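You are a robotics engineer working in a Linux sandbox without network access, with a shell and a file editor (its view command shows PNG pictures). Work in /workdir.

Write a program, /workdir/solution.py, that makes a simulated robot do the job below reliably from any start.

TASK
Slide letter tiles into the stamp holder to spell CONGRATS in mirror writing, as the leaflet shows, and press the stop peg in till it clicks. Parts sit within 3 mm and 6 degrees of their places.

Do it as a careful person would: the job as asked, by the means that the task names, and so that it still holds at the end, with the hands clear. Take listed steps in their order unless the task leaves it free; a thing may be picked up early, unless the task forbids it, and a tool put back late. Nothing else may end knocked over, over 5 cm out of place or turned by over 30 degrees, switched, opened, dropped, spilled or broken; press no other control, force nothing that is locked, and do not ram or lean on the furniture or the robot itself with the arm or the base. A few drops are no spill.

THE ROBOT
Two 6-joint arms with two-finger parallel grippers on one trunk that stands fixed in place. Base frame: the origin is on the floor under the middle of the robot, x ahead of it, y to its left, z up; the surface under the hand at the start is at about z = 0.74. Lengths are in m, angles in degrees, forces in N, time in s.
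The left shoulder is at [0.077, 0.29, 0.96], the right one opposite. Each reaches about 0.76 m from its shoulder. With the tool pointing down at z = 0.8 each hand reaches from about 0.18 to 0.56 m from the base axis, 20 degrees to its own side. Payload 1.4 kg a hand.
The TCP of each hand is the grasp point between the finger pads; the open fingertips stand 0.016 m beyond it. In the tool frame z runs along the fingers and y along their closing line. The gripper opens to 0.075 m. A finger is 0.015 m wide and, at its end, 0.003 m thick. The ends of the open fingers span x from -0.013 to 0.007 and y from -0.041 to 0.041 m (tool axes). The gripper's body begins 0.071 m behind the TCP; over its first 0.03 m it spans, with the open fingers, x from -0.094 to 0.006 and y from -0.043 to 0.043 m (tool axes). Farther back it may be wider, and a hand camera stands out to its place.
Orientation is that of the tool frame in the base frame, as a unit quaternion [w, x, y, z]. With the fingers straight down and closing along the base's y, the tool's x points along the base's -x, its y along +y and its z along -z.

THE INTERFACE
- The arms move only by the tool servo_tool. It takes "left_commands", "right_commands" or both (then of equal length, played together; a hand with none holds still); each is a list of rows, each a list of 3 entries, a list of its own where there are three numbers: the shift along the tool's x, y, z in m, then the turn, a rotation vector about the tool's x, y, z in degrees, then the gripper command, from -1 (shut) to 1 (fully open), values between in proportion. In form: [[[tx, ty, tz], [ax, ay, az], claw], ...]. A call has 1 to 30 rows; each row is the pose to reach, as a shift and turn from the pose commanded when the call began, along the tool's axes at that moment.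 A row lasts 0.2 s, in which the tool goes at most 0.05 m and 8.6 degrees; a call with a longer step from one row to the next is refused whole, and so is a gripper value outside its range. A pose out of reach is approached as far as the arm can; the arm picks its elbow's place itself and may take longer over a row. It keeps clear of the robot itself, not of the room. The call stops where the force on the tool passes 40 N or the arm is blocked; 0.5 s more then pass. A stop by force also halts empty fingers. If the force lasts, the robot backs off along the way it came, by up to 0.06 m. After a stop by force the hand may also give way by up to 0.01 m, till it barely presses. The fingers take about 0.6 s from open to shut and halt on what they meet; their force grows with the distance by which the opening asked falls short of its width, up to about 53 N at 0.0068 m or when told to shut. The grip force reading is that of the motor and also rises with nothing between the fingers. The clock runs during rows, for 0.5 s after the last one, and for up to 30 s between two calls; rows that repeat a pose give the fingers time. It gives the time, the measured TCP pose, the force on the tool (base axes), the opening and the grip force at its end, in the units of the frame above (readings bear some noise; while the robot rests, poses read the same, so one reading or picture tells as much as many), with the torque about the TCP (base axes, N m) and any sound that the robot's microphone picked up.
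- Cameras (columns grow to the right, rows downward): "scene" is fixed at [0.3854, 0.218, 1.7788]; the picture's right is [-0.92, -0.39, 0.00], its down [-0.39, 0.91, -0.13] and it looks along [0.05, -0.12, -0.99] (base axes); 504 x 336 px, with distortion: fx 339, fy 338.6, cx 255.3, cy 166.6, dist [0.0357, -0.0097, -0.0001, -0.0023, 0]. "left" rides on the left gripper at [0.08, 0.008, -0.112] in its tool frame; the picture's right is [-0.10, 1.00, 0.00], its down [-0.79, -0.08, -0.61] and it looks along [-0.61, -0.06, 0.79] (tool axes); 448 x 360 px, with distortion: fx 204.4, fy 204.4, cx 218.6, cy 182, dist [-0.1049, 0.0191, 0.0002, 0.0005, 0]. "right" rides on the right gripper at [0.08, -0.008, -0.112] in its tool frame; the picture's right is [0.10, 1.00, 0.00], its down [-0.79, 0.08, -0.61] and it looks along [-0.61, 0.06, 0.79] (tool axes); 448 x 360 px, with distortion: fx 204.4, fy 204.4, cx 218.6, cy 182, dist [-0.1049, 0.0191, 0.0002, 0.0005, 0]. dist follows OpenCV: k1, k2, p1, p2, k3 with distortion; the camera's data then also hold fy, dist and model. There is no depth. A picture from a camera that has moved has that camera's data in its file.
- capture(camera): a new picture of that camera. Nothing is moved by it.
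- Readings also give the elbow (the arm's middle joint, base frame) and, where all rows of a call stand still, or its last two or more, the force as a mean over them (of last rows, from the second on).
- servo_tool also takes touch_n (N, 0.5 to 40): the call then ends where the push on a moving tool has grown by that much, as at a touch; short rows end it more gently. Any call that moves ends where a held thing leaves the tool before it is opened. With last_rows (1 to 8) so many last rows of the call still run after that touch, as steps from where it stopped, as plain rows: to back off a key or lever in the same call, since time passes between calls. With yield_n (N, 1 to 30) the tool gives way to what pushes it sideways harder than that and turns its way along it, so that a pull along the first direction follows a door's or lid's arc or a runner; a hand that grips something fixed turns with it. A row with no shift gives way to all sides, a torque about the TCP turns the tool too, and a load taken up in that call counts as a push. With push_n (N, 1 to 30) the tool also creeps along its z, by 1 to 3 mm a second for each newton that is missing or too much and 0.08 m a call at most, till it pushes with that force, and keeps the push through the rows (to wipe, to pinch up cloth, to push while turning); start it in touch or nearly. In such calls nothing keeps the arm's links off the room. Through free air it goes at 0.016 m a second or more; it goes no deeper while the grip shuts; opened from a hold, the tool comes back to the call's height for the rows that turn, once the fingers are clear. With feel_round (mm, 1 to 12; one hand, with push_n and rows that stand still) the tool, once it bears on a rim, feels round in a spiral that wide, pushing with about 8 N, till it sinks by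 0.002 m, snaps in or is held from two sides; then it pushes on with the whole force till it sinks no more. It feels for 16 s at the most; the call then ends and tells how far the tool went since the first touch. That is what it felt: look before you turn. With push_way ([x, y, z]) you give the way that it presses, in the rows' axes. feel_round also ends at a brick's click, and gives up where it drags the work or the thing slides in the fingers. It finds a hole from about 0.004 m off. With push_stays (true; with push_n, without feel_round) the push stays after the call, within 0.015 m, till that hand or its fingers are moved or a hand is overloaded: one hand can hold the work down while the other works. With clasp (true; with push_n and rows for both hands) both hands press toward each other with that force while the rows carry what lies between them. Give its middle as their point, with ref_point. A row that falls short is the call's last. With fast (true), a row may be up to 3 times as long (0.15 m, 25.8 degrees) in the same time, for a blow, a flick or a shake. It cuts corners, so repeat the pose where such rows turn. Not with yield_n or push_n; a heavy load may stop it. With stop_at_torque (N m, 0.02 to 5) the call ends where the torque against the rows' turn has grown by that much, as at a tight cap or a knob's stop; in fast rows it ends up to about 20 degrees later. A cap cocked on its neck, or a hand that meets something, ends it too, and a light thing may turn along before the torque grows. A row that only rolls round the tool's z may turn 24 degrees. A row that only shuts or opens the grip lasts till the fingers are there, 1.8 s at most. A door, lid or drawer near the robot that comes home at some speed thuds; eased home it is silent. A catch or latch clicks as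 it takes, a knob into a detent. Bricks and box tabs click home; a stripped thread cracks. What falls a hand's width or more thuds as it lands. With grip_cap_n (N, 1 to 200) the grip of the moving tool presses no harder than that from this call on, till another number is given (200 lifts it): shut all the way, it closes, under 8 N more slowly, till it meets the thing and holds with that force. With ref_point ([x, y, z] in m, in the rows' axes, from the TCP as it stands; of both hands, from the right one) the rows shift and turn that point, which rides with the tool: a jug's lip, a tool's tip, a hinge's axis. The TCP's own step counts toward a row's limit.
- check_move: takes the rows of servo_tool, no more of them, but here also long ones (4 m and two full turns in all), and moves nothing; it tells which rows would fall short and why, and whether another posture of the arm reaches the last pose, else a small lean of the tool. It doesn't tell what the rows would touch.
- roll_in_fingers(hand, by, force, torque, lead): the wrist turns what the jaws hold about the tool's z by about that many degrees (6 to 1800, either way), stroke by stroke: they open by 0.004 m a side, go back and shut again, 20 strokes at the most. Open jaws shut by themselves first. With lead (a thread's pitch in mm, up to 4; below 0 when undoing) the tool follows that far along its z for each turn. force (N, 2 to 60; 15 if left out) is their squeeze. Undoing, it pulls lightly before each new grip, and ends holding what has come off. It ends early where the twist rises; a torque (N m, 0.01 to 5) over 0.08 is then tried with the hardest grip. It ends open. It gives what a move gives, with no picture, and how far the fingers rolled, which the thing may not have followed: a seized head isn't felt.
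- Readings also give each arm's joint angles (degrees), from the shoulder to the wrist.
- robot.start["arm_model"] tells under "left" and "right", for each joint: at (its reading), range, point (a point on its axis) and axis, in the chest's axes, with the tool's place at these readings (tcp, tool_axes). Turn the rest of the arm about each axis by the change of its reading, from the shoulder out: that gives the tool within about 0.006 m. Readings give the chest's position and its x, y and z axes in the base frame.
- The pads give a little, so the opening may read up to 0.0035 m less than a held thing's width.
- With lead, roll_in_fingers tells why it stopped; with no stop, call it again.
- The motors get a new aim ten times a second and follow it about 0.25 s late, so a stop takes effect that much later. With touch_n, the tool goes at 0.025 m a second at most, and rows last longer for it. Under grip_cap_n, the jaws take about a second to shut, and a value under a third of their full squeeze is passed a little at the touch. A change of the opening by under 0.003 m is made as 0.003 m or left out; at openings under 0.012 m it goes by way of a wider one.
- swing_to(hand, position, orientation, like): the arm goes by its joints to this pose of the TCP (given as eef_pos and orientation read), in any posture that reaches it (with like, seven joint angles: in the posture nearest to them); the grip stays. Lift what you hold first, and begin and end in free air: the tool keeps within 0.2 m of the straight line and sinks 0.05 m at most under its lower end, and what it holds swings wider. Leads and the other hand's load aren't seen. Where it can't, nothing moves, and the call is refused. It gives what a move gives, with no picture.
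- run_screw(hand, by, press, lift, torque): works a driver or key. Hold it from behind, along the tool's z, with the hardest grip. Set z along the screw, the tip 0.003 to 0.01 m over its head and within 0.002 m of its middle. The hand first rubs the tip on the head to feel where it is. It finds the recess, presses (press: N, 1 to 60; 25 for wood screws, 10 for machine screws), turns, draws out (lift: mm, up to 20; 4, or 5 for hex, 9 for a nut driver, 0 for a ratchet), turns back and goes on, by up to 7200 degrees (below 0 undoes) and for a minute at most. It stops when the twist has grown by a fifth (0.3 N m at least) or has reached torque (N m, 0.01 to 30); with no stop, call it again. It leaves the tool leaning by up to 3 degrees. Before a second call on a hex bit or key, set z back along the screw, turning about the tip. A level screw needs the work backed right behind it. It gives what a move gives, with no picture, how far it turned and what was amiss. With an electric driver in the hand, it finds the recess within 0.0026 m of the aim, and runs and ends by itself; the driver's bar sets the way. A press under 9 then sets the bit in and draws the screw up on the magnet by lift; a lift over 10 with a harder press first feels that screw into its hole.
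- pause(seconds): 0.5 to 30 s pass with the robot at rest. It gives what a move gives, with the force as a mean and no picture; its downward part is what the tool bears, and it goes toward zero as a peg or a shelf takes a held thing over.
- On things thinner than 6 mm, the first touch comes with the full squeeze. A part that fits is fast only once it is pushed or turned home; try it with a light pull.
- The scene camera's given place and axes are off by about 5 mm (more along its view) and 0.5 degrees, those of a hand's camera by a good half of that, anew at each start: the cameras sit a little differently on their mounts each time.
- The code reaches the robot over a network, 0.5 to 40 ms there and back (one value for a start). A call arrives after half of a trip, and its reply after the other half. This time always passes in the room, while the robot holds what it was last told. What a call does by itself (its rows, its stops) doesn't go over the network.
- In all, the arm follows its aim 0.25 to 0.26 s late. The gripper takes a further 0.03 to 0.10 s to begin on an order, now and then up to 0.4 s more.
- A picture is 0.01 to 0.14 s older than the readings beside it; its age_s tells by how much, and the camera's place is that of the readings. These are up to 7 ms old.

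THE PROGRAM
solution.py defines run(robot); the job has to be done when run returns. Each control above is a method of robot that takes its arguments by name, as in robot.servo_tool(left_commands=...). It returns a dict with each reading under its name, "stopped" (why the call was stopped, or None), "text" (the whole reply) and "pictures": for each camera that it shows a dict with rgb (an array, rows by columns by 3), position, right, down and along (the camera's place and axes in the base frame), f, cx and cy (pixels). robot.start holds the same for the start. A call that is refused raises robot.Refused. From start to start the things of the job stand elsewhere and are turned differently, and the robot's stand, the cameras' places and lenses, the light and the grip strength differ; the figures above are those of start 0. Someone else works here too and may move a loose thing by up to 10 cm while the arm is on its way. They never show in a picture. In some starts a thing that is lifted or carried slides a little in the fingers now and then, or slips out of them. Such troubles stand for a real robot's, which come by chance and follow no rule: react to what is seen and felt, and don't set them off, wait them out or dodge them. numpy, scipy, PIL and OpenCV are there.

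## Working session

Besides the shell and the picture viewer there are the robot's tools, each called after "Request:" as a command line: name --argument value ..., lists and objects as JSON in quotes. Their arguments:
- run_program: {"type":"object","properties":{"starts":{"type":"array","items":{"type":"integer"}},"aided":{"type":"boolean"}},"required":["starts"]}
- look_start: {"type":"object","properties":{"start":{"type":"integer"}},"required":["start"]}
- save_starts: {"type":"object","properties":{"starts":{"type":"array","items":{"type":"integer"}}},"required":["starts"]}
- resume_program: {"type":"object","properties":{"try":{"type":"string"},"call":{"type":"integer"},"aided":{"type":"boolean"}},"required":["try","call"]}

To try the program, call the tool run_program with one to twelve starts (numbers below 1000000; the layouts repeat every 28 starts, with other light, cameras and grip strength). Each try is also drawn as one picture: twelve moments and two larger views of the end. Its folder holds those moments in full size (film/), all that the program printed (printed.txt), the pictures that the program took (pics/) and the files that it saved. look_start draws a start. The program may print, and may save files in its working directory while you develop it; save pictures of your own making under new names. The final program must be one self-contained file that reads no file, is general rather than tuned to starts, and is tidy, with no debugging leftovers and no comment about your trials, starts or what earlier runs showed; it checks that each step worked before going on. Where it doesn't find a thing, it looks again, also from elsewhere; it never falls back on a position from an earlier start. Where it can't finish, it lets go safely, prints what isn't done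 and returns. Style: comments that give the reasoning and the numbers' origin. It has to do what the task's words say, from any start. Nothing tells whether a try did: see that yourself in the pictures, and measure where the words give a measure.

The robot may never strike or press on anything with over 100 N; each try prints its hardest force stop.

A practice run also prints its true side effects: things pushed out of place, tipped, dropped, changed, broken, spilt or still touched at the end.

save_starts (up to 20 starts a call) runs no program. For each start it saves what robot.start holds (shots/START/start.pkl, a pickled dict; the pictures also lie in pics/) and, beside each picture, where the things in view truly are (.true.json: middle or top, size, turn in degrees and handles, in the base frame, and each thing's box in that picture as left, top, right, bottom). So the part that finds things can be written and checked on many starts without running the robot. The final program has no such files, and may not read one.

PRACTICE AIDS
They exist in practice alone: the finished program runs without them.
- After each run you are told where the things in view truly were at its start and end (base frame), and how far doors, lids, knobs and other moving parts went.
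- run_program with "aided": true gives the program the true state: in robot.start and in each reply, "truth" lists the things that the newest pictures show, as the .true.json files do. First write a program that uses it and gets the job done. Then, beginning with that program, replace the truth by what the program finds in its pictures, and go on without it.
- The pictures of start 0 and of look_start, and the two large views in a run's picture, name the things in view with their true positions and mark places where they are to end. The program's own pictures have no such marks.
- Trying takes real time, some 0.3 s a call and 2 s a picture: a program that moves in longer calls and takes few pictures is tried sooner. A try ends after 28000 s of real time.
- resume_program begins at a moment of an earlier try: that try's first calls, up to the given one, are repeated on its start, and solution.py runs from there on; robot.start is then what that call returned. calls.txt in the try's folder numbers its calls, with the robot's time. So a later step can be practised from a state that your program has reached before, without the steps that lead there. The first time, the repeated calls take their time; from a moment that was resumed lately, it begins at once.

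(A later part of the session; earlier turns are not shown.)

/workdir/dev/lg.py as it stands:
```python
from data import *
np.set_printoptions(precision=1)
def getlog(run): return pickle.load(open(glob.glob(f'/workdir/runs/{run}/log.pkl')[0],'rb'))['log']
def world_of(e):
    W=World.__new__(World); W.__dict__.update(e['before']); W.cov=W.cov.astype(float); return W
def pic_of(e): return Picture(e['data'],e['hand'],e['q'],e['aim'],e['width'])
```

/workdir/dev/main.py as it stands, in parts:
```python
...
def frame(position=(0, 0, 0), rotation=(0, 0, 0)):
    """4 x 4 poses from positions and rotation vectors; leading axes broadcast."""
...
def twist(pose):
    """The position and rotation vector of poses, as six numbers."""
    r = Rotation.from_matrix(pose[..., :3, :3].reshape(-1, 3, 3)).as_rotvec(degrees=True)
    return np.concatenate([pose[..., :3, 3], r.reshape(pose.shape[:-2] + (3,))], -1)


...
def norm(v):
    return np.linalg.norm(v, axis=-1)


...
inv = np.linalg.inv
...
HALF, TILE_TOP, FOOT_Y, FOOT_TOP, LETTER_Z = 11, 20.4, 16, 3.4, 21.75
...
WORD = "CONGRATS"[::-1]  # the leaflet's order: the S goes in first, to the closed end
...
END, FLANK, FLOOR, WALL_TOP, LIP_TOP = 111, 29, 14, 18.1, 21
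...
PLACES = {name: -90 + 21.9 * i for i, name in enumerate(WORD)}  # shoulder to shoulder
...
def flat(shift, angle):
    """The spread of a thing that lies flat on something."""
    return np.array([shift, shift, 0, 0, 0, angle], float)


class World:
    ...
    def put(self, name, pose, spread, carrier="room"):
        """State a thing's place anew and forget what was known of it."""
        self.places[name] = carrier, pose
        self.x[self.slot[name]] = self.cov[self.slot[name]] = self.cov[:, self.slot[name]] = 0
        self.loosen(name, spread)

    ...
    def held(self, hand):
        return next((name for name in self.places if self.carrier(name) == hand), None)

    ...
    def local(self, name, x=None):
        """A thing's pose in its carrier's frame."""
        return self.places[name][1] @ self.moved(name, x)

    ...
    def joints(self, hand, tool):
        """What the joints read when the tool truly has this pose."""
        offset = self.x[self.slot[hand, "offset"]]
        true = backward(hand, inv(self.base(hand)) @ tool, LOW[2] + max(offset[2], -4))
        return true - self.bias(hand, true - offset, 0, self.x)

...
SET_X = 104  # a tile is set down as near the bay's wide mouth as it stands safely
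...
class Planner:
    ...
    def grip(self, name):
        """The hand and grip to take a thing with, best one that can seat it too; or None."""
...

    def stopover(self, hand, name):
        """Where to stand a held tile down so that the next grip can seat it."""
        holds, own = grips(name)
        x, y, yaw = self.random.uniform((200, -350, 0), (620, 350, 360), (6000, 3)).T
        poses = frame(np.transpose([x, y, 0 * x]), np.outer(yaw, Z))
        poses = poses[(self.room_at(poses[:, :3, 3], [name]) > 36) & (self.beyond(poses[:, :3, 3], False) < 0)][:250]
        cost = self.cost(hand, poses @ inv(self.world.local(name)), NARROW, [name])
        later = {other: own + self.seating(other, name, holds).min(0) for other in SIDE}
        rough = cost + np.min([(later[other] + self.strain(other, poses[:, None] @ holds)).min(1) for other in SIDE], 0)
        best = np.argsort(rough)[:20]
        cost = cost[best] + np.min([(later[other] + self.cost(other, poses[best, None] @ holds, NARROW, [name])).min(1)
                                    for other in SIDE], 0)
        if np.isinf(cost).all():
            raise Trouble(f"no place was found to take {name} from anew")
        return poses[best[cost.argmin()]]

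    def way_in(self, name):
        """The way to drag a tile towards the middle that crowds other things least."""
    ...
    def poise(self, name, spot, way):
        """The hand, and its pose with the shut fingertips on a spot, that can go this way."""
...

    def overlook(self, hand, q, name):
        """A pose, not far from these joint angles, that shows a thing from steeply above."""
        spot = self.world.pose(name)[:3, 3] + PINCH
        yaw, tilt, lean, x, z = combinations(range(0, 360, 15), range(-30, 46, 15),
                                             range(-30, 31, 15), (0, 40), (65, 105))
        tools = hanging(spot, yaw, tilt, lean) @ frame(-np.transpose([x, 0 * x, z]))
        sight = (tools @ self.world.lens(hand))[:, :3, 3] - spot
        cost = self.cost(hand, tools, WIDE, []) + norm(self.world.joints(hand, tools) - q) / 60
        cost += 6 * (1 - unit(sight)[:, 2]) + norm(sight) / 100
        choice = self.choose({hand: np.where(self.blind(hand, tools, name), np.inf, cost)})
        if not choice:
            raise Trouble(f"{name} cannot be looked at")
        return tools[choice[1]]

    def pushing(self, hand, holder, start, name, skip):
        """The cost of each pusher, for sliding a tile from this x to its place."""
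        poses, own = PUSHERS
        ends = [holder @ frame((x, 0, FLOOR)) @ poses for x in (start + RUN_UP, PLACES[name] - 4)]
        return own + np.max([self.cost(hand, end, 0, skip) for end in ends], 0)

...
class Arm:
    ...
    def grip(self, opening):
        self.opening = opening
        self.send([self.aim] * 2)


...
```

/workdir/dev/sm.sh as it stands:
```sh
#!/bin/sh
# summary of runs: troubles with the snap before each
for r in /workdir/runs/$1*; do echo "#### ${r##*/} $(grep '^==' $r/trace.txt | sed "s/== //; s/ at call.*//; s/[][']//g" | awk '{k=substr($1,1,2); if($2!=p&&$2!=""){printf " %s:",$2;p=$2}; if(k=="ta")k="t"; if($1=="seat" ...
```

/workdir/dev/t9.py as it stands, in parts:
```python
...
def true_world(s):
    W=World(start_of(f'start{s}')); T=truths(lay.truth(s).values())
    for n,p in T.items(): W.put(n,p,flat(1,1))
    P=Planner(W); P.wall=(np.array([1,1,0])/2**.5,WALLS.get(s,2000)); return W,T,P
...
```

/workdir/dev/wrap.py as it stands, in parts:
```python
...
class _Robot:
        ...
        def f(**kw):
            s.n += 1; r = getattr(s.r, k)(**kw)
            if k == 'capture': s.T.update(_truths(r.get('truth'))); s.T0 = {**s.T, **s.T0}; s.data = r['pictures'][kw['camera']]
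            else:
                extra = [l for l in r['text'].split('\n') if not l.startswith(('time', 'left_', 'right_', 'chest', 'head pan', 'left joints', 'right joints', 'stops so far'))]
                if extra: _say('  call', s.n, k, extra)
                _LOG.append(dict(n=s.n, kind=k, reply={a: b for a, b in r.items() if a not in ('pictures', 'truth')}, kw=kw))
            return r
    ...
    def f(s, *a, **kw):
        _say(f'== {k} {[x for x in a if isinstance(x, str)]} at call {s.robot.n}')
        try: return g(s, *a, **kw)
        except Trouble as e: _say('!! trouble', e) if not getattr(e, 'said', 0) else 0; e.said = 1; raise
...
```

Request:
run_program --starts '[34,38,39,41,42,43,36,45]' --aided true

```text
start 34: the program ran to its end; ended at 1019 s after 604 calls; force stops 0; side effects: none; picture: runs/029_start34/film.png
truly, at the start (base frame, m): stamp holder middle [0.525, 0.024, 0.751], turned 135.0 degrees; letter s tile middle [0.692, 0.139, 0.752], turned -130.0 degrees; letter t tile middle [0.485, 0.192, 0.752], turned -40.0 degrees; letter a tile middle [0.23, -0.117, 0.752], turned 121.0 degrees; letter r tile middle [0.612, 0.052, 0.752], turned 6.0 degrees; letter g tile middle [0.51, -0.157, 0.752], turned 33.0 degrees; letter n tile middle [0.332, 0.015, 0.752], turned -115.0 degrees; letter o tile middle [0.424, 0.168, 0.752], turned -13.0 degrees; letter c tile middle [0.587, 0.203, 0.752], turned -117.0 degrees; teal stop peg middle [0.31, -0.109, 0.761], turned 139.0 degrees; peg block middle [0.31, -0.109, 0.747], turned -131.0 degrees; letter y tile middle [0.438, -0.134, 0.752], turned -119.0 degrees; lemon bar middle [0.159, -0.265, 0.753], turned -139.0 degrees; letter e tile middle [0.622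, 0.148, 0.752], turned -144.0 degrees; red velvet bar middle [0.223, -0.329, 0.753], turned -126.0 degrees; blondie middle [0.156, -0.389, 0.753], turned -143.0 degrees
truly, at the end (base frame, m): stamp holder middle [0.525, 0.024, 0.751], turned 135.0 degrees; letter s tile middle [0.589, -0.04, 0.766], turned -45.0 degrees; letter t tile middle [0.574, -0.024, 0.766], turned 135.0 degrees; letter a tile middle [0.558, -0.009, 0.766], turned 135.0 degrees; letter r tile middle [0.542, 0.006, 0.766], turned 135.0 degrees; letter g tile middle [0.527, 0.021, 0.766], turned 135.0 degrees; letter n tile middle [0.511, 0.037, 0.766], turned -45.0 degrees; letter o tile middle [0.496, 0.052, 0.766], turned 135.0 degrees; letter c tile middle [0.48, 0.067, 0.766], turned 135.0 degrees; teal stop peg middle [0.463, 0.084, 0.761], turned -175.0 degrees; peg block middle [0.311, -0.11, 0.747], turned -131.0 degrees; letter y tile middle [0.438, -0.134, 0.752], turned -119.0 degrees
truly, parts that move: pink box inner wall turns from 90 (shut) to 0 (open) degrees: -0 at the start, -0 to -0 on the way, -0 at the end

start 38: the program ran to its end; ended at 1010 s after 615 calls; force stops 0; side effects: none; picture: runs/029_start38/film.png
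truly, at the start (base frame, m): stamp holder middle [0.395, -0.086, 0.751], turned -33.0 degrees; letter s tile middle [0.649, -0.035, 0.752], turned -110.0 degrees; letter t tile middle [0.445, 0.041, 0.752], turned -128.0 degrees; letter a tile middle [0.337, -0.2, 0.752], turned -155.0 degrees; letter r tile middle [0.705, 0.097, 0.752], turned -4.0 degrees; letter g tile middle [0.499, 0.081, 0.752], turned -179.0 degrees; letter n tile middle [0.525, -0.227, 0.752], turned -79.0 degrees; letter o tile middle [0.26, -0.113, 0.752], turned 146.0 degrees; letter c tile middle [0.554, -0.178, 0.752], turned -102.0 degrees; teal stop peg middle [0.25, -0.245, 0.761], turned 127.0 degrees; peg block middle [0.25, -0.245, 0.747], turned -143.0 degrees; letter y tile middle [0.403, -0.24, 0.752], turned -119.0 degrees; letter e tile middle [0.587, 0.042, 0.752], turned -144.0 degrees; red velvet bar middle [0.187, -0.435, 0.753], turned -126.0 degrees; blondie middle [0.12, -0.495, 0.753], turned -143.0 degrees
truly, at the end (base frame, m): stamp holder middle [0.395, -0.086, 0.751], turned -33.0 degrees; letter s tile middle [0.319, -0.037, 0.766], turned 147.0 degrees; letter t tile middle [0.338, -0.049, 0.766], turned -33.0 degrees; letter a tile middle [0.356, -0.061, 0.766], turned -33.0 degrees; letter r tile middle [0.374, -0.073, 0.766], turned -33.0 degrees; letter g tile middle [0.393, -0.084, 0.766], turned -33.0 degrees; letter n tile middle [0.411, -0.096, 0.766], turned -33.0 degrees; letter o tile middle [0.429, -0.108, 0.766], turned 147.0 degrees; letter c tile middle [0.448, -0.12, 0.766], turned -33.0 degrees; teal stop peg middle [0.468, -0.133, 0.761], turned 66.0 degrees; peg block middle [0.252, -0.245, 0.747], turned -143.0 degrees; red velvet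 bar middle [0.187, -0.435, 0.753], turned -126.0 degrees; letter y tile middle [0.403, -0.24, 0.752], turned -119.0 degrees; lemon bar middle [0.124, -0.371, 0.753], turned -139.0 degrees; blondie middle [0.12, -0.495, 0.753], turned -143.0 degrees
R is not where it should be

start 39: the program ran to its end; ended at 1245 s after 508 calls; force stops 0; side effects: none; picture: runs/029_start39/film.png
truly, at the start (base frame, m): stamp holder middle [0.465, 0.056, 0.751], turned 44.0 degrees; letter s tile middle [0.715, 0.059, 0.752], turned -139.0 degrees; letter t tile middle [0.339, -0.165, 0.752], turned 14.0 degrees; letter a tile middle [0.354, -0.052, 0.752], turned 102.0 degrees; letter r tile middle [0.509, 0.189, 0.752], turned 120.0 degrees; letter g tile middle [0.565, 0.022, 0.752], turned 103.0 degrees; letter n tile middle [0.489, -0.1, 0.752], turned -140.0 degrees; letter o tile middle [0.531, -0.051, 0.752], turned -86.0 degrees; letter c tile middle [0.435, 0.181, 0.752], turned 132.0 degrees; teal stop peg middle [0.262, -0.08, 0.761], turned 142.0 degrees; peg block middle [0.262, -0.08, 0.747], turned -128.0 degrees; lemon bar middle [0.159, -0.265, 0.753], turned -139.0 degrees; letter y tile middle [0.438, -0.134, 0.752], turned -119.0 degrees; red velvet bar middle [0.223, -0.329, 0.753], turned -126.0 degrees; letter e tile middle [0.622, 0.148, 0.752], turned -144.0 degrees; blondie middle [0.156, -0.389, 0.753], turned -143.0 degrees
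truly, at the end (base frame, m): stamp holder middle [0.465, 0.056, 0.751], turned 44.0 degrees; letter s tile middle [0.689, 0.052, 0.751], turned 25.0 degrees; letter t tile middle [0.339, -0.165, 0.752], turned 14.0 degrees; letter a tile middle [0.354, -0.052, 0.752], turned 102.0 degrees; letter r tile middle [0.509, 0.189, 0.752], turned 120.0 degrees; letter g tile middle [0.554, 0.02, 0.752], turned 101.0 degrees; letter n tile middle [0.489, -0.1, 0.752], turned -140.0 degrees; letter o tile middle [0.531, -0.051, 0.752], turned -86.0 degrees; letter c tile middle [0.435, 0.181, 0.752], turned 132.0 degrees; teal stop peg middle [0.262, -0.08, 0.761], turned 142.0 degrees; red velvet bar middle [0.223, -0.329, 0.753], turned -126.0 degrees; blondie middle [0.156, -0.389, 0.753], turned -143.0 degrees; lemon bar middle [0.159, -0.265, 0.753], turned -139.0 degrees
truly, parts that move: pink box inner wall turns from 90 (shut) to 0 (open) degrees: -0 at the start, -0 to -0 on the way, -0 at the end
S was not found
S was not found
S was not found
S was not found
S was not found
S was not found
S was not found
S was not found
Not done: S, T, A, R, G, N, O, C, peg, holder

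start 41: the program ran to its end; ended at 1100 s after 676 calls; force stops 0; side effects: none; picture: runs/029_start41/film.png
truly, at the start (base frame, m): stamp holder middle [0.4, -0.087, 0.751], turned -48.0 degrees; letter s tile middle [0.618, 0.083, 0.752], turned -124.0 degrees; letter t tile middle [0.564, -0.134, 0.752], turned 151.0 degrees; letter a tile middle [0.509, 0.056, 0.752], turned -139.0 degrees; letter r tile middle [0.646, 0.18, 0.752], turned 117.0 degrees; letter g tile middle [0.545, -0.001, 0.752], turned 63.0 degrees; letter n tile middle [0.492, -0.22, 0.752], turned 142.0 degrees; letter o tile middle [0.448, -0.041, 0.752], turned -145.0 degrees; letter c tile middle [0.445, 0.107, 0.752], turned -148.0 degrees; teal stop peg middle [0.263, -0.221, 0.761], turned 135.0 degrees; peg block middle [0.263, -0.221, 0.747], turned -135.0 degrees; letter y tile middle [0.403, -0.24, 0.752], turned -119.0 degrees; letter e tile middle [0.587, 0.042, 0.752], turned -144.0 degrees; red velvet bar middle [0.187, -0.435, 0.753], turned -126.0 degrees
truly, at the end (base frame, m): stamp holder middle [0.4, -0.087, 0.751], turned -48.0 degrees; letter s tile middle [0.34, -0.019, 0.766], turned 132.0 degrees; letter t tile middle [0.354, -0.036, 0.766], turned -48.0 degrees; letter a tile middle [0.369, -0.052, 0.766], turned -48.0 degrees; letter r tile middle [0.383, -0.068, 0.766], turned -48.0 degrees; letter g tile middle [0.398, -0.084, 0.766], turned -48.0 degrees; letter n tile middle [0.412, -0.101, 0.766], turned 132.0 degrees; letter o tile middle [0.427, -0.117, 0.766], turned 132.0 degrees; letter c tile middle [0.442, -0.133, 0.766], turned -48.0 degrees; teal stop peg middle [0.457, -0.151, 0.761], turned 27.0 degrees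; peg block middle [0.264, -0.22, 0.747], turned -135.0 degrees; red velvet bar middle [0.187, -0.435, 0.753], turned -126.0 degrees; letter y tile middle [0.403, -0.24, 0.752], turned -119.0 degrees; blondie middle [0.12, -0.495, 0.753], turned -143.0 degrees
truly, parts that move: pink box inner wall turns from 90 (shut) to 0 (open) degrees: -0 at the start, -0 to -0 on the way, -0 at the end

start 42: the program ran to its end; ended at 1024 s after 587 calls; force stops 0; side effects: none; picture: runs/029_start42/film.png
truly, at the start (base frame, m): stamp holder middle [0.388, 0.014, 0.751], turned -125.0 degrees; letter s tile middle [0.642, 0.019, 0.752], turned -132.0 degrees; letter t tile middle [0.498, -0.131, 0.752], turned -159.0 degrees; letter a tile middle [0.211, -0.077, 0.752], turned 49.0 degrees; letter r tile middle [0.482, -0.008, 0.752], turned -89.0 degrees; letter g tile middle [0.591, -0.055, 0.752], turned -59.0 degrees; letter n tile middle [0.533, -0.033, 0.752], turned -20.0 degrees; letter o tile middle [0.285, -0.272, 0.752], turned 76.0 degrees; letter c tile middle [0.424, -0.128, 0.752], turned -172.0 degrees; teal stop peg middle [0.237, -0.175, 0.761], turned 152.0 degrees; letter y tile middle [0.368, -0.205, 0.752], turned -119.0 degrees; peg block middle [0.237, -0.175, 0.747], turned -118.0 degrees; stamp leaflet middle [0.592, -0.331, 0.873], turned -140.0 degrees; letter e tile middle [0.552, 0.078, 0.752], turned -144.0 degrees; blondie middle [0.085, -0.46, 0.753], turned -143.0 degrees
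truly, at the end (base frame, m): stamp holder middle [0.388, 0.014, 0.751], turned -125.0 degrees; letter s tile middle [0.44, 0.087, 0.766], turned -125.0 degrees; letter t tile middle [0.427, 0.069, 0.766], turned -125.0 degrees; letter a tile middle [0.415, 0.051, 0.766], turned -125.0 degrees; letter r tile middle [0.402, 0.034, 0.766], turned -125.0 degrees; letter g tile middle [0.39, 0.016, 0.766], turned -125.0 degrees; letter n tile middle [0.377, -0.002, 0.766], turned 55.0 degrees; letter o tile middle [0.364, -0.02, 0.766], turned 55.0 degrees; letter c tile middle [0.352, -0.037, 0.766], turned -125.0 degrees; teal stop peg middle [0.337, -0.057, 0.761], turned 177.0 degrees; letter y tile middle [0.368, -0.205, 0.752], turned -119.0 degrees; peg block middle [0.237, -0.175, 0.747], turned -118.0 degrees; stamp leaflet middle [0.592, -0.331, 0.873], turned -140.0 degrees; blondie middle [0.085, -0.46, 0.753], turned -143.0 degrees
truly, parts that move: pink box inner wall turns from 90 (shut) to 0 (open) degrees: -0 at the start, -0 to -0 on the way, -0 at the end

start 43: the program ran to its end; ended at 1020 s after 590 calls; force stops 1, the hardest at 40 N; side effects: none; picture: runs/029_start43/film.png
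truly, at the start (base frame, m): stamp holder middle [0.472, 0.013, 0.751], turned -140.0 degrees; letter s tile middle [0.626, -0.023, 0.752], turned -91.0 degrees; letter t tile middle [0.37, 0.11, 0.752], turned 95.0 degrees; letter a tile middle [0.48, 0.141, 0.752], turned 165.0 degrees; letter r tile middle [0.314, 0.044, 0.752], turned 48.0 degrees; letter g tile middle [0.55, 0.198, 0.752], turned 98.0 degrees; letter n tile middle [0.591, -0.077, 0.752], turned -133.0 degrees; letter o tile middle [0.676, 0.087, 0.752], turned -60.0 degrees; letter c tile middle [0.436, -0.22, 0.752], turned 131.0 degrees; teal stop peg middle [0.277, -0.093, 0.761], turned 159.0 degrees; peg block middle [0.277, -0.093, 0.747], turned -111.0 degrees; lemon bar middle [0.159, -0.265, 0.753], turned -139.0 degrees; letter y tile middle [0.438, -0.134, 0.752], turned -119.0 degrees; red velvet bar middle [0.223, -0.329, 0.753], turned -126.0 degrees; blondie middle [0.156, -0.389, 0.753], turned -143.0 degrees
truly, at the end (base frame, m): stamp holder middle [0.472, 0.013, 0.751], turned -140.0 degrees; letter s tile middle [0.541, 0.071, 0.766], turned -140.0 degrees; letter t tile middle [0.524, 0.057, 0.766], turned -140.0 degrees; letter a tile middle [0.507, 0.043, 0.766], turned -140.0 degrees; letter r tile middle [0.49, 0.029, 0.766], turned -140.0 degrees; letter g tile middle [0.474, 0.015, 0.766], turned -140.0 degrees; letter n tile middle [0.457, 0.001, 0.766], turned -140.0 degrees; letter o tile middle [0.44, -0.013, 0.766], turned 40.0 degrees; letter c tile middle [0.423, -0.027, 0.766], turned -140.0 degrees; teal stop peg middle [0.405, -0.042, 0.761], turned 109.0 degrees; red velvet bar middle [0.223, -0.329, 0.753], turned -126.0 degrees; blondie middle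 [0.156, -0.389, 0.753], turned -143.0 degrees; lemon bar middle [0.159, -0.265, 0.753], turned -139.0 degrees
stopped in row 4 (left hand): the force on the tool passed its limit at 40 N (the readings are from after the stop); the commanded pose is now the measured one

start 36: the program did not end by itself; ended at 949 s after 525 calls; force stops 0; side effects: none; picture: runs/029_start36/film.png
truly, at the start (base frame, m): stamp holder middle [0.431, 0.024, 0.751], turned 159.0 degrees; letter s tile middle [0.572, -0.061, 0.752], turned -135.0 degrees; letter t tile middle [0.344, -0.12, 0.752], turned 137.0 degrees; letter a tile middle [0.409, -0.11, 0.752], turned 58.0 degrees; letter r tile middle [0.492, -0.136, 0.752], turned -55.0 degrees; letter g tile middle [0.176, -0.238, 0.752], turned -37.0 degrees; letter n tile middle [0.249, -0.291, 0.752], turned 56.0 degrees; letter o tile middle [0.608, 0.007, 0.752], turned -119.0 degrees; letter c tile middle [0.606, 0.14, 0.752], turned 45.0 degrees; teal stop peg middle [0.24, -0.086, 0.761], turned 117.0 degrees; letter y tile middle [0.368, -0.205, 0.752], turned -119.0 degrees; stamp leaflet middle [0.608, -0.233, 0.873], turned -133.0 degrees; peg block middle [0.24, -0.086, 0.747], turned -153.0 degrees; letter e tile middle [0.552, 0.078, 0.752], turned -144.0 degrees; blondie middle [0.085, -0.46, 0.753], turned -143.0 degrees
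truly, at the end (base frame, m): stamp holder middle [0.431, 0.024, 0.751], turned 159.0 degrees; letter s tile middle [0.515, -0.009, 0.766], turned 159.0 degrees; letter t tile middle [0.495, -0.001, 0.766], turned 159.0 degrees; letter a tile middle [0.475, 0.007, 0.766], turned 159.0 degrees; letter r tile middle [0.454, 0.015, 0.766], turned 159.0 degrees; letter g tile middle [0.434, 0.023, 0.766], turned 159.0 degrees; letter n tile middle [0.414, 0.031, 0.766], turned -21.0 degrees; letter o tile middle [0.393, 0.039, 0.766], turned 159.0 degrees; letter c tile middle [0.373, 0.047, 0.766], turned 159.0 degrees; teal stop peg middle [0.24, -0.086, 0.761], turned 117.0 degrees; peg block middle [0.24, -0.086, 0.747], turned -153.0 degrees; letter e tile middle [0.552, 0.078, 0.752], turned -144.0 degrees; letter y tile middle [0.368, -0.205, 0.752], turned -119.0 degrees; stamp leaflet middle [0.608, -0.233, 0.873], turned -133.0 degrees
truly, parts that move: pink box left front ear turns from 90 (shut) to 0 (open) degrees: -0 at the start, -0 to -0 on the way, -0 at the end

start 45: the program ran to its end; ended at 828 s after 507 calls; force stops 0; side effects: none; picture: runs/029_start45/film.png
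truly, at the start (base frame, m): stamp holder middle [0.457, -0.088, 0.751], turned -136.0 degrees; letter s tile middle [0.59, 0.051, 0.752], turned -151.0 degrees; letter t tile middle [0.28, -0.24, 0.752], turned 137.0 degrees; letter a tile middle [0.3, -0.1, 0.752], turned 91.0 degrees; letter r tile middle [0.563, -0.097, 0.752], turned -32.0 degrees; letter g tile middle [0.489, -0.161, 0.752], turned 77.0 degrees; letter n tile middle [0.66, -0.044, 0.752], turned 31.0 degrees; letter o tile middle [0.41, -0.323, 0.752], turned -118.0 degrees; letter c tile middle [0.409, -0.011, 0.752], turned 170.0 degrees; teal stop peg middle [0.336, -0.214, 0.761], turned 154.0 degrees; peg block middle [0.336, -0.214, 0.747], turned -116.0 degrees; letter y tile middle [0.438, -0.276, 0.752], turned -119.0 degrees; lemon bar middle [0.159, -0.407, 0.753], turned -139.0 degrees; red velvet bar middle [0.223, -0.47, 0.753], turned -126.0 degrees; letter e tile middle [0.622, 0.007, 0.752], turned -144.0 degrees
truly, at the end (base frame, m): stamp holder middle [0.457, -0.088, 0.751], turned -136.0 degrees; letter s tile middle [0.522, -0.025, 0.766], turned -136.0 degrees; letter t tile middle [0.506, -0.04, 0.766], turned -136.0 degrees; letter a tile middle [0.49, -0.055, 0.766], turned -136.0 degrees; letter r tile middle [0.475, -0.07, 0.766], turned -136.0 degrees; letter g tile middle [0.459, -0.085, 0.766], turned -136.0 degrees; letter n tile middle [0.443, -0.101, 0.766], turned 44.0 degrees; letter o tile middle [0.427, -0.116, 0.766], turned -136.0 degrees; letter c tile middle [0.412, -0.131, 0.766], turned -136.0 degrees; teal stop peg middle [0.394, -0.148, 0.761], turned 107.0 degrees; peg block middle [0.336, -0.214, 0.747], turned -116.0 degrees; red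 velvet bar middle [0.223, -0.47, 0.753], turned -126.0 degrees; lemon bar middle [0.159, -0.407, 0.753], turned -139.0 degrees; letter y tile middle [0.438, -0.276, 0.752], turned -119.0 degrees; blondie middle [0.156, -0.53, 0.753], turned -143.0 degrees
truly, parts that move: pink box inner wall turns from 90 (shut) to 0 (open) degrees: -0 at the start, -0 to -0 on the way, -0 at the end
```

```bash
cd /workdir; sh dev/sm.sh 029; tail -5 runs/029_start36/trace.txt | cut -c1-200; ls -la runs/029_start36 runs/029_start43 | head -30; tail -3 runs/029_start36/calls.txt | cut -c1-200; cat runs/029_start36/printed.txt | tail
```

```text
#### 029_start34 su, S:se,t,dr,t,s,p, T:t,s,p, A:t,s,p, R:t,s,st,t,s,p, G:t,s,p, N:t,s,p, O:t,s,p, C:t,s,p, peg:t,s,pr,
  call 596 servo_tool ['heard: snap']
end {}
cpu 64 calls 604
#### 029_start36 su, S:t,s,p, T:t,s,p, A:t,s,p, R:t,s,p, G:se,t,dr,t,dr,se,t,s,p, N:t,s,p, O:t,s,p, C:t,s,p, peg:t,
#### 029_start38 su, S:t,s,st,t,s,p, T:t,s,p, A:t,s,p, R:se,t,re,se,t,s,p, G:t,s,st,t,s,p, N:t,s,p, O:t,s,p, C:t,s,p, peg:t,s,pr,
 280 approach l R w53.6 share 0.00 h -1.00 est [163.2 321.6 0. 0. 0. 28.6] true [ 92.2 311.5] z0 yaw46 tilt0 << R ?
  call 607 servo_tool ['heard: snap']
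end {}
cpu 64 calls 615
#### 029_start39 su, S:se,t,dr,se,re,se,re,se,re,se,re,se,re,se,re,se,re,se,re,
 127 search l S w53.9  << S was not found
 178 search r S w0.0  << S was not found
 229 search l S w53.9  << S was not found
 282 search l S w53.9  << S was not found
 340 search r S w0.0  << S was not found
 395 search l S w53.9  << S was not found
 452 search r S w0.0  << S was not found
 500 search l S w53.9  << S was not found
end {}
cpu 87 calls 508
#### 029_start41 su, S:t,s,p, T:t,s,st,t,s,p, A:t,s,st,t,s,p, R:se,t,s,st,t,s,p, G:t,s,p, N:t,s,p, O:t,s,p, C:t,s,st,t,s,p, peg:t,s,pr,
  call 668 servo_tool ['heard: snap']
end {}
cpu 71 calls 676
#### 029_start42 su, S:t,s,p, T:t,s,p, A:t,s,p, R:t,s,p, G:t,s,p, N:t,s,p, O:t,s,p, C:t,s,p, peg:t,s,pr,
  call 579 servo_tool ['heard: snap']
end {}
cpu 67 calls 587
#### 029_start43 su, S:t,s,p, T:t,s,p, A:t,s,p, R:t,s,p, G:t,s,p, N:t,s,p, O:t,dr,re,t,dr,t,s,p, C:t,s,p, peg:t,s,pr,
  call 419 servo_tool ['stopped in row 4 (left hand): the force on the tool passed its limit at 40 N (the readings are from after the stop); the comma
 418 approach l O w0.0 share 0.97 h 0.97 est [-205.5 74. 0. 0. 0. 80.8] true [-203.8 74.4] z0 yaw80 tilt0 << stopped in row 4 (left hand): the force
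  call 582 servo_tool ['heard: snap']
end {}
cpu 68 calls 590
#### 029_start45 su, S:t,s,p, T:t,s,p, A:t,s,p, R:t,s,p, G:t,s,p, N:t,s,p, O:t,s,p, C:t,s,p, peg:t,s,pr,
  call 500 servo_tool ['heard: snap']
end {}
cpu 61 calls 507
== slide ['C'] at call 504
 511 slide r C w54.0 share 1.00 h 0.97 est [104.9   0.1  14.    0.    0.    0.1] true [103.8   0.2] z14 yaw0 tilt0 F [-1.7 -3.1 -0.9] strain [ 0.   0.4 -0.8  0.2 -0.1 -0.8]
 523 slide r C w53.5 share 1.00 h 0.99 est [62.6 -0.1 14.   0.   0.   0. ] true [62.4 -0.7] z14 yaw0 tilt0 F [-1.1 -2.2  0.4] strain [ 0.2  0.  -0.2 -0.2  0.6  0.3]
 525 slide r C w53.5 share 1.00 h 0.97 est [62.7  0.  14.   0.   0.   0. ] true [62.4 -0.7] z14 yaw0 tilt0 F [-0.4 -2.3  0.3] strain [ 0.2  0.  -0.2 -0.2  0.6  0.3]
== take ['peg'] at call 525
runs/029_start36:
total 1488
drwxr-xr-x  4 agent agent    4096 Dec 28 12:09 .
drwxr-xr-x 75 agent agent    4096 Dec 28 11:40 ..
-rw-r--r--  1 agent agent   10945 Jan  1  1970 calls.txt
drwxr-xr-x  2 agent agent    4096 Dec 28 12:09 film
-rw-r--r--  1 agent agent 1359895 Jan  1  1970 film.png
drwxr-xr-x  2 agent agent   12288 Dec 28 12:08 pics
-rw-r--r--  1 agent agent       0 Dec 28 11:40 printed.txt
-rw-r--r--  1 agent agent   95879 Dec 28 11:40 solution.py
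-rw-r--r--  1 agent agent   17249 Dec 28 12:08 trace.txt

runs/029_start43:
total 76460
drwxr-xr-x  4 agent agent     4096 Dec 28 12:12 .
drwxr-xr-x 75 agent agent     4096 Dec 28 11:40 ..
-rw-r--r--  1 agent agent    12309 Jan  1  1970 calls.txt
drwxr-xr-x  2 agent agent     4096 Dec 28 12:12 film
-rw-r--r--  1 agent agent  1391345 Jan  1  1970 film.png
-rw-r--r--  1 agent agent 76732270 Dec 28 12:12 log.pkl
drwxr-xr-x  2 agent agent    12288 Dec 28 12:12 pics
-rw-r--r--  1 agent agent      160 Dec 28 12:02 printed.txt
-rw-r--r--  1 agent agent    95879 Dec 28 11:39 solution.py
-rw-r--r--  1 agent agent    20407 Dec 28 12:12 trace.txt
523 948.1 s capture
524 949.4 s pause
525 949.4 s capture
```

```bash
cd /workdir; sed -n "/== take \['S/,/!!/p" runs/029_start39/trace.txt | sed 's/share //; s/  */ /g' | cut -c1-200 | head -12;  sed -n "/== take \['O/,/== seat \['O/p" runs/029_start43/trace.txt | sed 's/share //; s/  */ /g' | cut -c1-200 | head -20; cat dev/full.py | head -20; cat dev/t21.py; free -g; nproc
```

```text
== take ['S'] at call 68
== drag ['S'] at call 68
 71 approach l S w53.6 0.98 h -1.00 est [ 181.7 -171.5 0. 0. 0. -3.1] true [ 181.9 -171.5] z0 yaw177 tilt0 F [-1.3 0.9 1.3] strain [-0.1 0.1 -0.2 -1. -0.1 -0.1]
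 75 approach l S w0.0 1.00 h -1.00 est [ 181.5 -171.5 0. 0. 0. -3.4] true [ 181.9 -171.5] z0 yaw177 tilt0 F [-7.7 3.5 1.7] strain [ 0.2 1.9 -1.3 0.8 -0.5 -0.2]
 78 approach l S w0.0 1.00 h -1.00 est [ 181.5 -171.6 0. 0. 0. -3.5] true [ 181.9 -171.5] z0 yaw177 tilt0 F [-7.9 3.4 1.9] strain [ 0.3 1.8 -1.2 0.9 0.5 0.8]
 84 drag l S w53.9 F [ 3.5 -1.3 -2.1] strain [ 0.1 -2.3 0.5 0.6 0.2 0.2]
== search ['S'] at call 84
 88 search l S w53.9 F [ 1.7 -1.5 0.3] strain [ 0.2 -0.7 0.1 0. 0.4 -0.7]
 94 search r S w0.0 F [-3.7 -3.7 -1.2] strain [ 0.1 0.1 -0.3 0.4 0.2 -0.7]
 98 search r S w0.0 F [2.9 0.9 0.3] strain [-0.1 -0.8 0.5 -0.5 -0.6 0.7]
 102 search r S w0.0 F [-1. -1.4 -0.3] strain [ 0.1 -0.2 -0.5 0.1 0.4 -0.2]
 105 search r S w0.0 F [4.7 4.4 0.2] strain [ 0.1 -0.4 -0.5 0.2 0.7 -0.6]
== take ['O'] at call 403
== drag ['O'] at call 403
 410 approach l O w54.1 0.96 h 0.92 est [-205.3 73.8 0. 0. 0. 80.8] true [-203.8 74.4] z0 yaw80 tilt0 F [-3.6 1.5 0. ] strain [-0.2 0.2 -0.5 -0.3 -0.1 0.5]
 415 approach l O w0.0 1.00 h 0.90 est [-205.4 74. 0. 0. 0. 80.8] true [-203.8 74.4] z0 yaw80 tilt0 F [-7.6 4.7 2.4] strain [ 0.2 1.7 -1.3 0.9 0. 0. ]
 418 approach l O w0.0 0.97 h 0.97 est [-205.5 74. 0. 0. 0. 80.8] true [-203.8 74.4] z0 yaw80 tilt0 F [-6.6 2.7 1.4] strain [ 0.5 1.5 -0.6 0.4 0.6 0.4]
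 call 419 servo_tool ['stopped in row 4 (left hand): the force on the tool passed its limit at 40 N (the readings are from after the stop); the commanded pose is now the measured one']
!! trouble stopped in row 4 (left hand): the force on the tool passed its limit at 40 N (the readings are from after the stop); the commanded pose is now the measured one
== recover [] at call 419
 425 recover l w0.0 F [ 0.5 -0.7 -0.4] strain [-0. -0.1 0.2 -0.2 0.1 0. ]
== take ['O'] at call 425
== drag ['O'] at call 425
 428 approach l O w54.1 1.00 h 0.97 est [-205.7 74. 0. 0. 0. 80.8] true [-206.1 76.4] z0 yaw81 tilt0 F [ 2.6 -1.7 -1.2] strain [-0.1 -0.8 0.3 -0.5 -0. 0.1]
 432 approach l O w0.0 0.67 h 0.97 est [-205.8 74. 0. 0. 0. 80.7] true [-206.1 76.4] z0 yaw81 tilt0 F [-5.5 3.1 1.6] strain [ 0.1 2.1 -1.6 0.7 0.1 0.3]
 438 approach l O w0.0 0.97 h 0.97 est [-205.8 74.1 0. 0. 0. 80.7] true [-206.1 76.4] z0 yaw81 tilt0 F [-4.2 2.8 1.3] strain [-0.4 1.4 -0.6 0.4 0.6 -0.5]
 443 drag l O w54.4 0.94 h 0.74 est [-145.4 70.1 0. -0. -0. -97.3] true [-144.6 70.4] z0 yaw83 tilt0 F [ 0.1 -0.7 -2.8] strain [ 0.1 -2. -1.3 1. 0. 0.2]
== take ['O'] at call 443
 446 approach l O w54.4 0.95 h 0.81 est [-145.5 69.9 0. -0. -0. -97.3] true [-144.6 70.4] z0 yaw83 tilt0 F [1.4 0.1 2. ] strain [ 0.2 1.2 1.9 -1.6 0.5 -0.6]
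 451 approach l O w54.4 0.95 h 0.79 est [-145.5 69.8 0. -0. -0. -97.3] true [-144.6 70.4] z0 yaw83 tilt0 F [-2.7 0. 1.7] strain [ 0.2 1.7 0.2 -0.5 0.8 -0.6]
 454 approach l O w54.4 0.96 h 0.75 est [-145.5 69.8 0. -0. -0. -97.4] true [-144.6 70.4] z0 yaw83 tilt0 F [-2.8 0.5 1.5] strain [ 0.4 1.6 0.2 -0.9 0.8 -0.6]
 459 take l O w21.1 0.88 h 0.85 inhand [11.2 0.2 21.9] true [-145.3 71. ] z28 yaw82 tilt0 F [ 5.5 -1.2 -2.1] strain [-0.2 -2.3 -0.7 0.4 -0.3 0.1]
from lg import *
import cv2
# whole pictures with the believed edges (before the update)
ims=[]
for a in sys.argv[1:]:
    if '_' in a: L={e['n']:e for e in getlog(a) if e['kind']=='snap'}; continue
    e=L[int(a)]; W=world_of(e); P=pic_of(e); poses=W.in_camera(P,W.x)
    im=cv2.resize((255*(np.asarray(e['data']['rgb'])[...,::-1]/255.)**0.6).astype(np.uint8),None,fx=2,fy=2,interpolation=cv2.INTER_CUBIC)
    for n in poses:
        for kind,pts,sp in W.outline(P,n,poses):
            for u in P.project(apply(poses[n],pts)): cv2.circle(im,tuple(np.round(2*u+.5).astype(int)),1,(0,255,0),-1)
    im=im[::-1,::-1].copy(); cv2.putText(im,a,(4,20),0,0.7,(0,255,255),2); ims.append(im)
if len(ims)%2: ims.append(ims[0]*0)
cv2.imwrite('m.png',np.vstack([np.hstack(ims[i:i+2]) for i in range(0,len(ims),2)]))
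from lg import *
run,a,b=sys.argv[1],int(sys.argv[2]),int(sys.argv[3])
for e in getlog(run):
    if a<=e['n']<=b and e['kind']!='snap':
        h='left' if any('left' in k for k in e['kw']) or e['kw'].get('hand')=='left' else 'right'
        r=e['reply']; q=read_joints(h,r)
        print(e['n'],e['kind'][:5],h[0],r['time'],room(r[h+'_eef_pos']),'q',q,'F',np.array(r[h+'_contact_force']),'T',r[h+'_wrist_torque'],'w',r[h+'_grip_width'],r.get('heard',''),r['stopped'] or '')
               total        used        free      shared  buff/cache   available
Mem:               3           0           3           0           0           3
Swap:              0           0           0
2
```

```bash
cd /workdir/dev; cat > t43.py <<'E'
from t9 import *
import tracemalloc,resource
def meas(label,f):
    tracemalloc.start(); t=time.process_time(); r=f(); t=time.process_time()-t; p=tracemalloc.get_traced_memory()[1]; tracemalloc.stop(); print(label,'%.1fs %.0f MB'%(t,p/1e6)); return r
for s in (8,22):
    W,T,P=true_world(s)
    meas('handier',P.handier); meas('grip S',lambda:P.grip('T')); meas('push',lambda:P.pushing('left',T['holder'],SET_X,'S',['holder']))
    way=P.way_in('S'); h,t=meas('poise',lambda:P.poise('S',T['S'][:3,3]+LETTER_Z*Z,way)); meas('overlook',lambda:P.overlook(h,W.joints(h,t),'S'))
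    h,g=P.grip('T'); W.put('T',inv(g),np.ones(6),h); meas('stopover',lambda:P.stopover(h,'T'))
    for n in WORD: W.put(n,frame((PLACES[n],0,FLOOR)),flat(1,1),'holder')
    meas('grip peg',lambda:P.grip('peg'))
E
python t43.py
```

```text
handier 0.5s 32 MB
grip S 0.1s 3 MB
push 0.1s 28 MB
poise 1.6s 116 MB
overlook 0.2s 113 MB
stopover 1.5s 666 MB
grip peg 15.5s 768 MB
handier 4.6s 32 MB
grip S 0.1s 3 MB
push 0.1s 28 MB
poise 1.5s 116 MB
overlook 0.2s 113 MB
stopover 1.4s 666 MB
grip peg 6.1s 768 MB
```

```bash
cd /workdir/dev; python t21.py 029_start43 416 421 | cut -c1-190; python t21.py 029_start43 436 441 | cut -c1-190; python t21.py 029_start39 76 83| cut -c1-190; python full.py 029_start39 78 84
```

```text
416 servo l 744.5 [676.4  90.5  39.1] q [-23.7  69.6  53.8  18.4  -4.3  85.3] F [-6.4  2.5  0.8] T [0.0, -0.03, 0.05] w 0.0  
417 pause r 745.5 [ 300.2 -342.9  385.6] q [ -9.9 -15.2  85.2  79.6   0.3  -0. ] F [ 0.5 -0.3 -0.1] T [0.0, 0.01, -0.03] w 0.0544  
419 servo l 746.9 [676.5  86.   35.9] q [-24.   69.9  54.3  16.9  -3.8  85.1] F [ 1.  -1.2 -0.1] T [-0.03, -0.1, 0.0] w 0.0  stopped in row 4 (left hand): the force on the tool passed its li
420 pause r 747.9 [ 300.2 -342.9  385.6] q [ -9.9 -15.2  85.2  79.6   0.3  -0. ] F [-0.3  0.1  0.1] T [0.01, -0.01, 0.01] w 0.0544  
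421 pause r 748.9 [ 300.2 -342.9  385.6] q [ -9.9 -15.2  85.2  79.6   0.3  -0. ] F [0.4 0.2 0.6] T [0.02, -0.01, -0.01] w 0.0544  
436 servo l 770.8 [675.3  88.4  39.6] q [-24.1  69.5  54.   18.   -5.   84.4] F [-6.8  2.9  0.7] T [0.0, -0.08, -0.01] w 0.0  
437 pause r 771.8 [ 300.2 -343.   385.6] q [ -9.9 -15.2  85.2  79.6   0.3  -0. ] F [ 0.1  0.1 -0.9] T [-0.01, 0.02, -0.04] w 0.0544  
439 servo l 778.1 [580.9  38.5  10.7] q [-33.4  60.1  78.5   6.8  -8.9  76.7] F [ 4.4 -2.3 -1.7] T [0.02, -0.01, -0.02] w 0.0  
440 servo l 780.2 [581.6  41.9  47.6] q [-33.   55.3  78.4  12.   -8.9  76.8] F [ 0.3  0.7 -2.3] T [-0.02, -0.05, 0.02] w 0.0  
441 servo l 781.6 [582.2  42.1  49.7] q [-33.   55.   78.4  12.   -8.9  76.8] F [ 0.7 -1.3 -2.4] T [-0.02, -0.08, 0.0] w 0.0544  
76 servo l 150.3 [704.4  58.6  49.5] q [-26.1  73.6  52.5   1.9  -8.3  79.8] F [-8.5  3.9  2. ] T [-0.01, -0.08, 0.02] w 0.0  
77 pause r 151.3 [ 299.1 -342.   385.4] q [-10.  -15.3  85.2  79.9  -0.    0. ] F [-0.4 -0.3  0.3] T [-0.02, 0.0, 0.0] w 0.0  
79 servo l 158.1 [601.   35.9  21.2] q [-33.5  60.2  86.9 -16.4 -12.8  74. ] F [ 4.9 -2.1 -1.3] T [0.01, 0.04, -0.05] w 0.0  
80 servo l 159.0 [598.8  35.1  21.3] q [-33.7  60.   87.3 -16.6 -12.9  73.8] F [ 5.6 -1.9 -1.8] T [0.0, 0.11, -0.03] w 0.0  
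81 servo l 161.2 [600.6  38.7  58.5] q [-33.3  54.5  88.  -11.7 -12.9  74. ] F [ 2.9 -2.  -3. ] T [-0.05, -0.04, 0.0] w 0.0  
82 servo l 162.5 [599.3  39.4  57. ] q [-33.3  54.4  88.1 -11.2 -12.9  74. ] F [ 3.  -1.8 -1.3] T [-0.05, 0.01, -0.02] w 0.0539  
83 pause r 163.5 [ 298.9 -342.3  385. ] q [-10.  -15.3  85.2  79.9   0.   -0. ] F [-0.3  0.4  0.2] T [0.0, 0.03, 0.02] w 0.0  
```

View /workdir/dev/m.png

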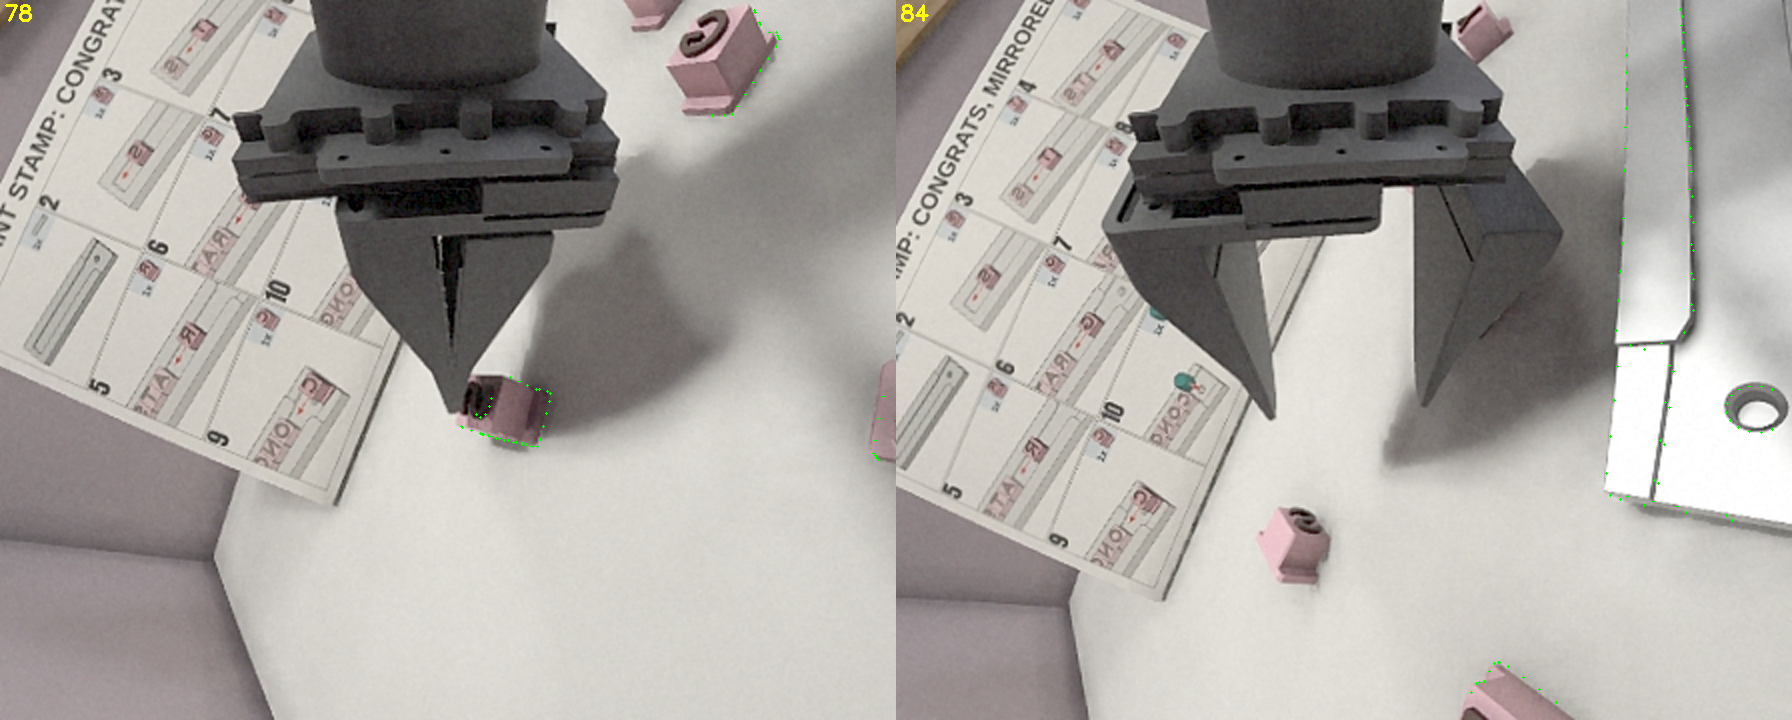

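```bash
cd /workdir/dev; cat t36.py; cat > t44.py <<'E'
import re,glob,numpy as np
# est minus true (holder frame), first seat picture of each carry: a slide on the way would show in the in-hand change
from lg import *
import os
out=[]
for r in sorted(glob.glob('/workdir/runs/02[289]_*')):
    if not os.path.exists(r+'/log.pkl'): continue
    prev=None
    for e in getlog(os.path.basename(r)):
        if e['kind']!='snap': continue
        W=world_of(e); n=W.held(e['hand'])
        if n and prev and prev[0]==n and prev[2] is W.places[n][1] or n and prev and prev[0]==n and np.allclose(prev[2],W.places[n][1]):
            d=twist(inv(prev[1])@W.local(n)); out.append((norm(d[:3]),norm(d[3:]),os.path.basename(r),prev[3],n,prev[4],e['width']))
        prev=(n,W.local(n),W.places[n][1],e['n'],e['where']) if n else None
out.sort(reverse=True); print(len(out))
for o in out[:8]: print('%.1f mm %.1f deg'%o[:2],*o[2:6])
E
python t44.py
```

```text
from lg import *
import glob
for path in sorted(glob.glob('/workdir/runs/01[89]_*')+glob.glob('/workdir/runs/02[12]_*')):
    run=path.split('/')[-1]
    try: L=[e for e in getlog(run) if e['kind']=='snap']
    except Exception: continue
    out=[]
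    for i,e in enumerate(L[:-4]):
        if e['where']=='take' and e['name'] in GLYPHS and L[i+1]['where']=='seat' and L[i+2]['where']=='seat' and L[i+3]['where']=='seat':
            n=e['name']
            if world_of(e).carrier(n)!=e['hand']: continue
            L0=world_of(e).local(n); f=L[i+2]; W=world_of(L[i+3])
            if W.carrier(n)!=e['hand']: continue
            tool=W.tool(f['hand'],f['q'],f['aim']); tl=lambda P: np.degrees(np.arccos(P[2,2]))
            d=twist(inv(L0)@W.local(n))
            out.append('%s %.0f/%.0f/%d'%(n,tl(tool@L0),tl(tool@W.local(n)),f['T'][n][2])+('*%.0fmm'%norm(d[:3]) if norm(d[:3])>2.5 else ''))
    print(run.ljust(12),'; '.join(out))
869
3.8 mm 9.2 deg 022_start12 580 peg recover
3.1 mm 0.1 deg 029_start42 87 S take
2.9 mm 6.1 deg 022_start12 588 peg recover
1.9 mm 1.3 deg 022_start21 446 R take
1.8 mm 6.8 deg 022_start22 874 peg recover
1.8 mm 0.1 deg 028_start32 147 S take
1.6 mm 0.3 deg 029_start42 211 A take
1.4 mm 0.0 deg 029_start34 226 A seat
```

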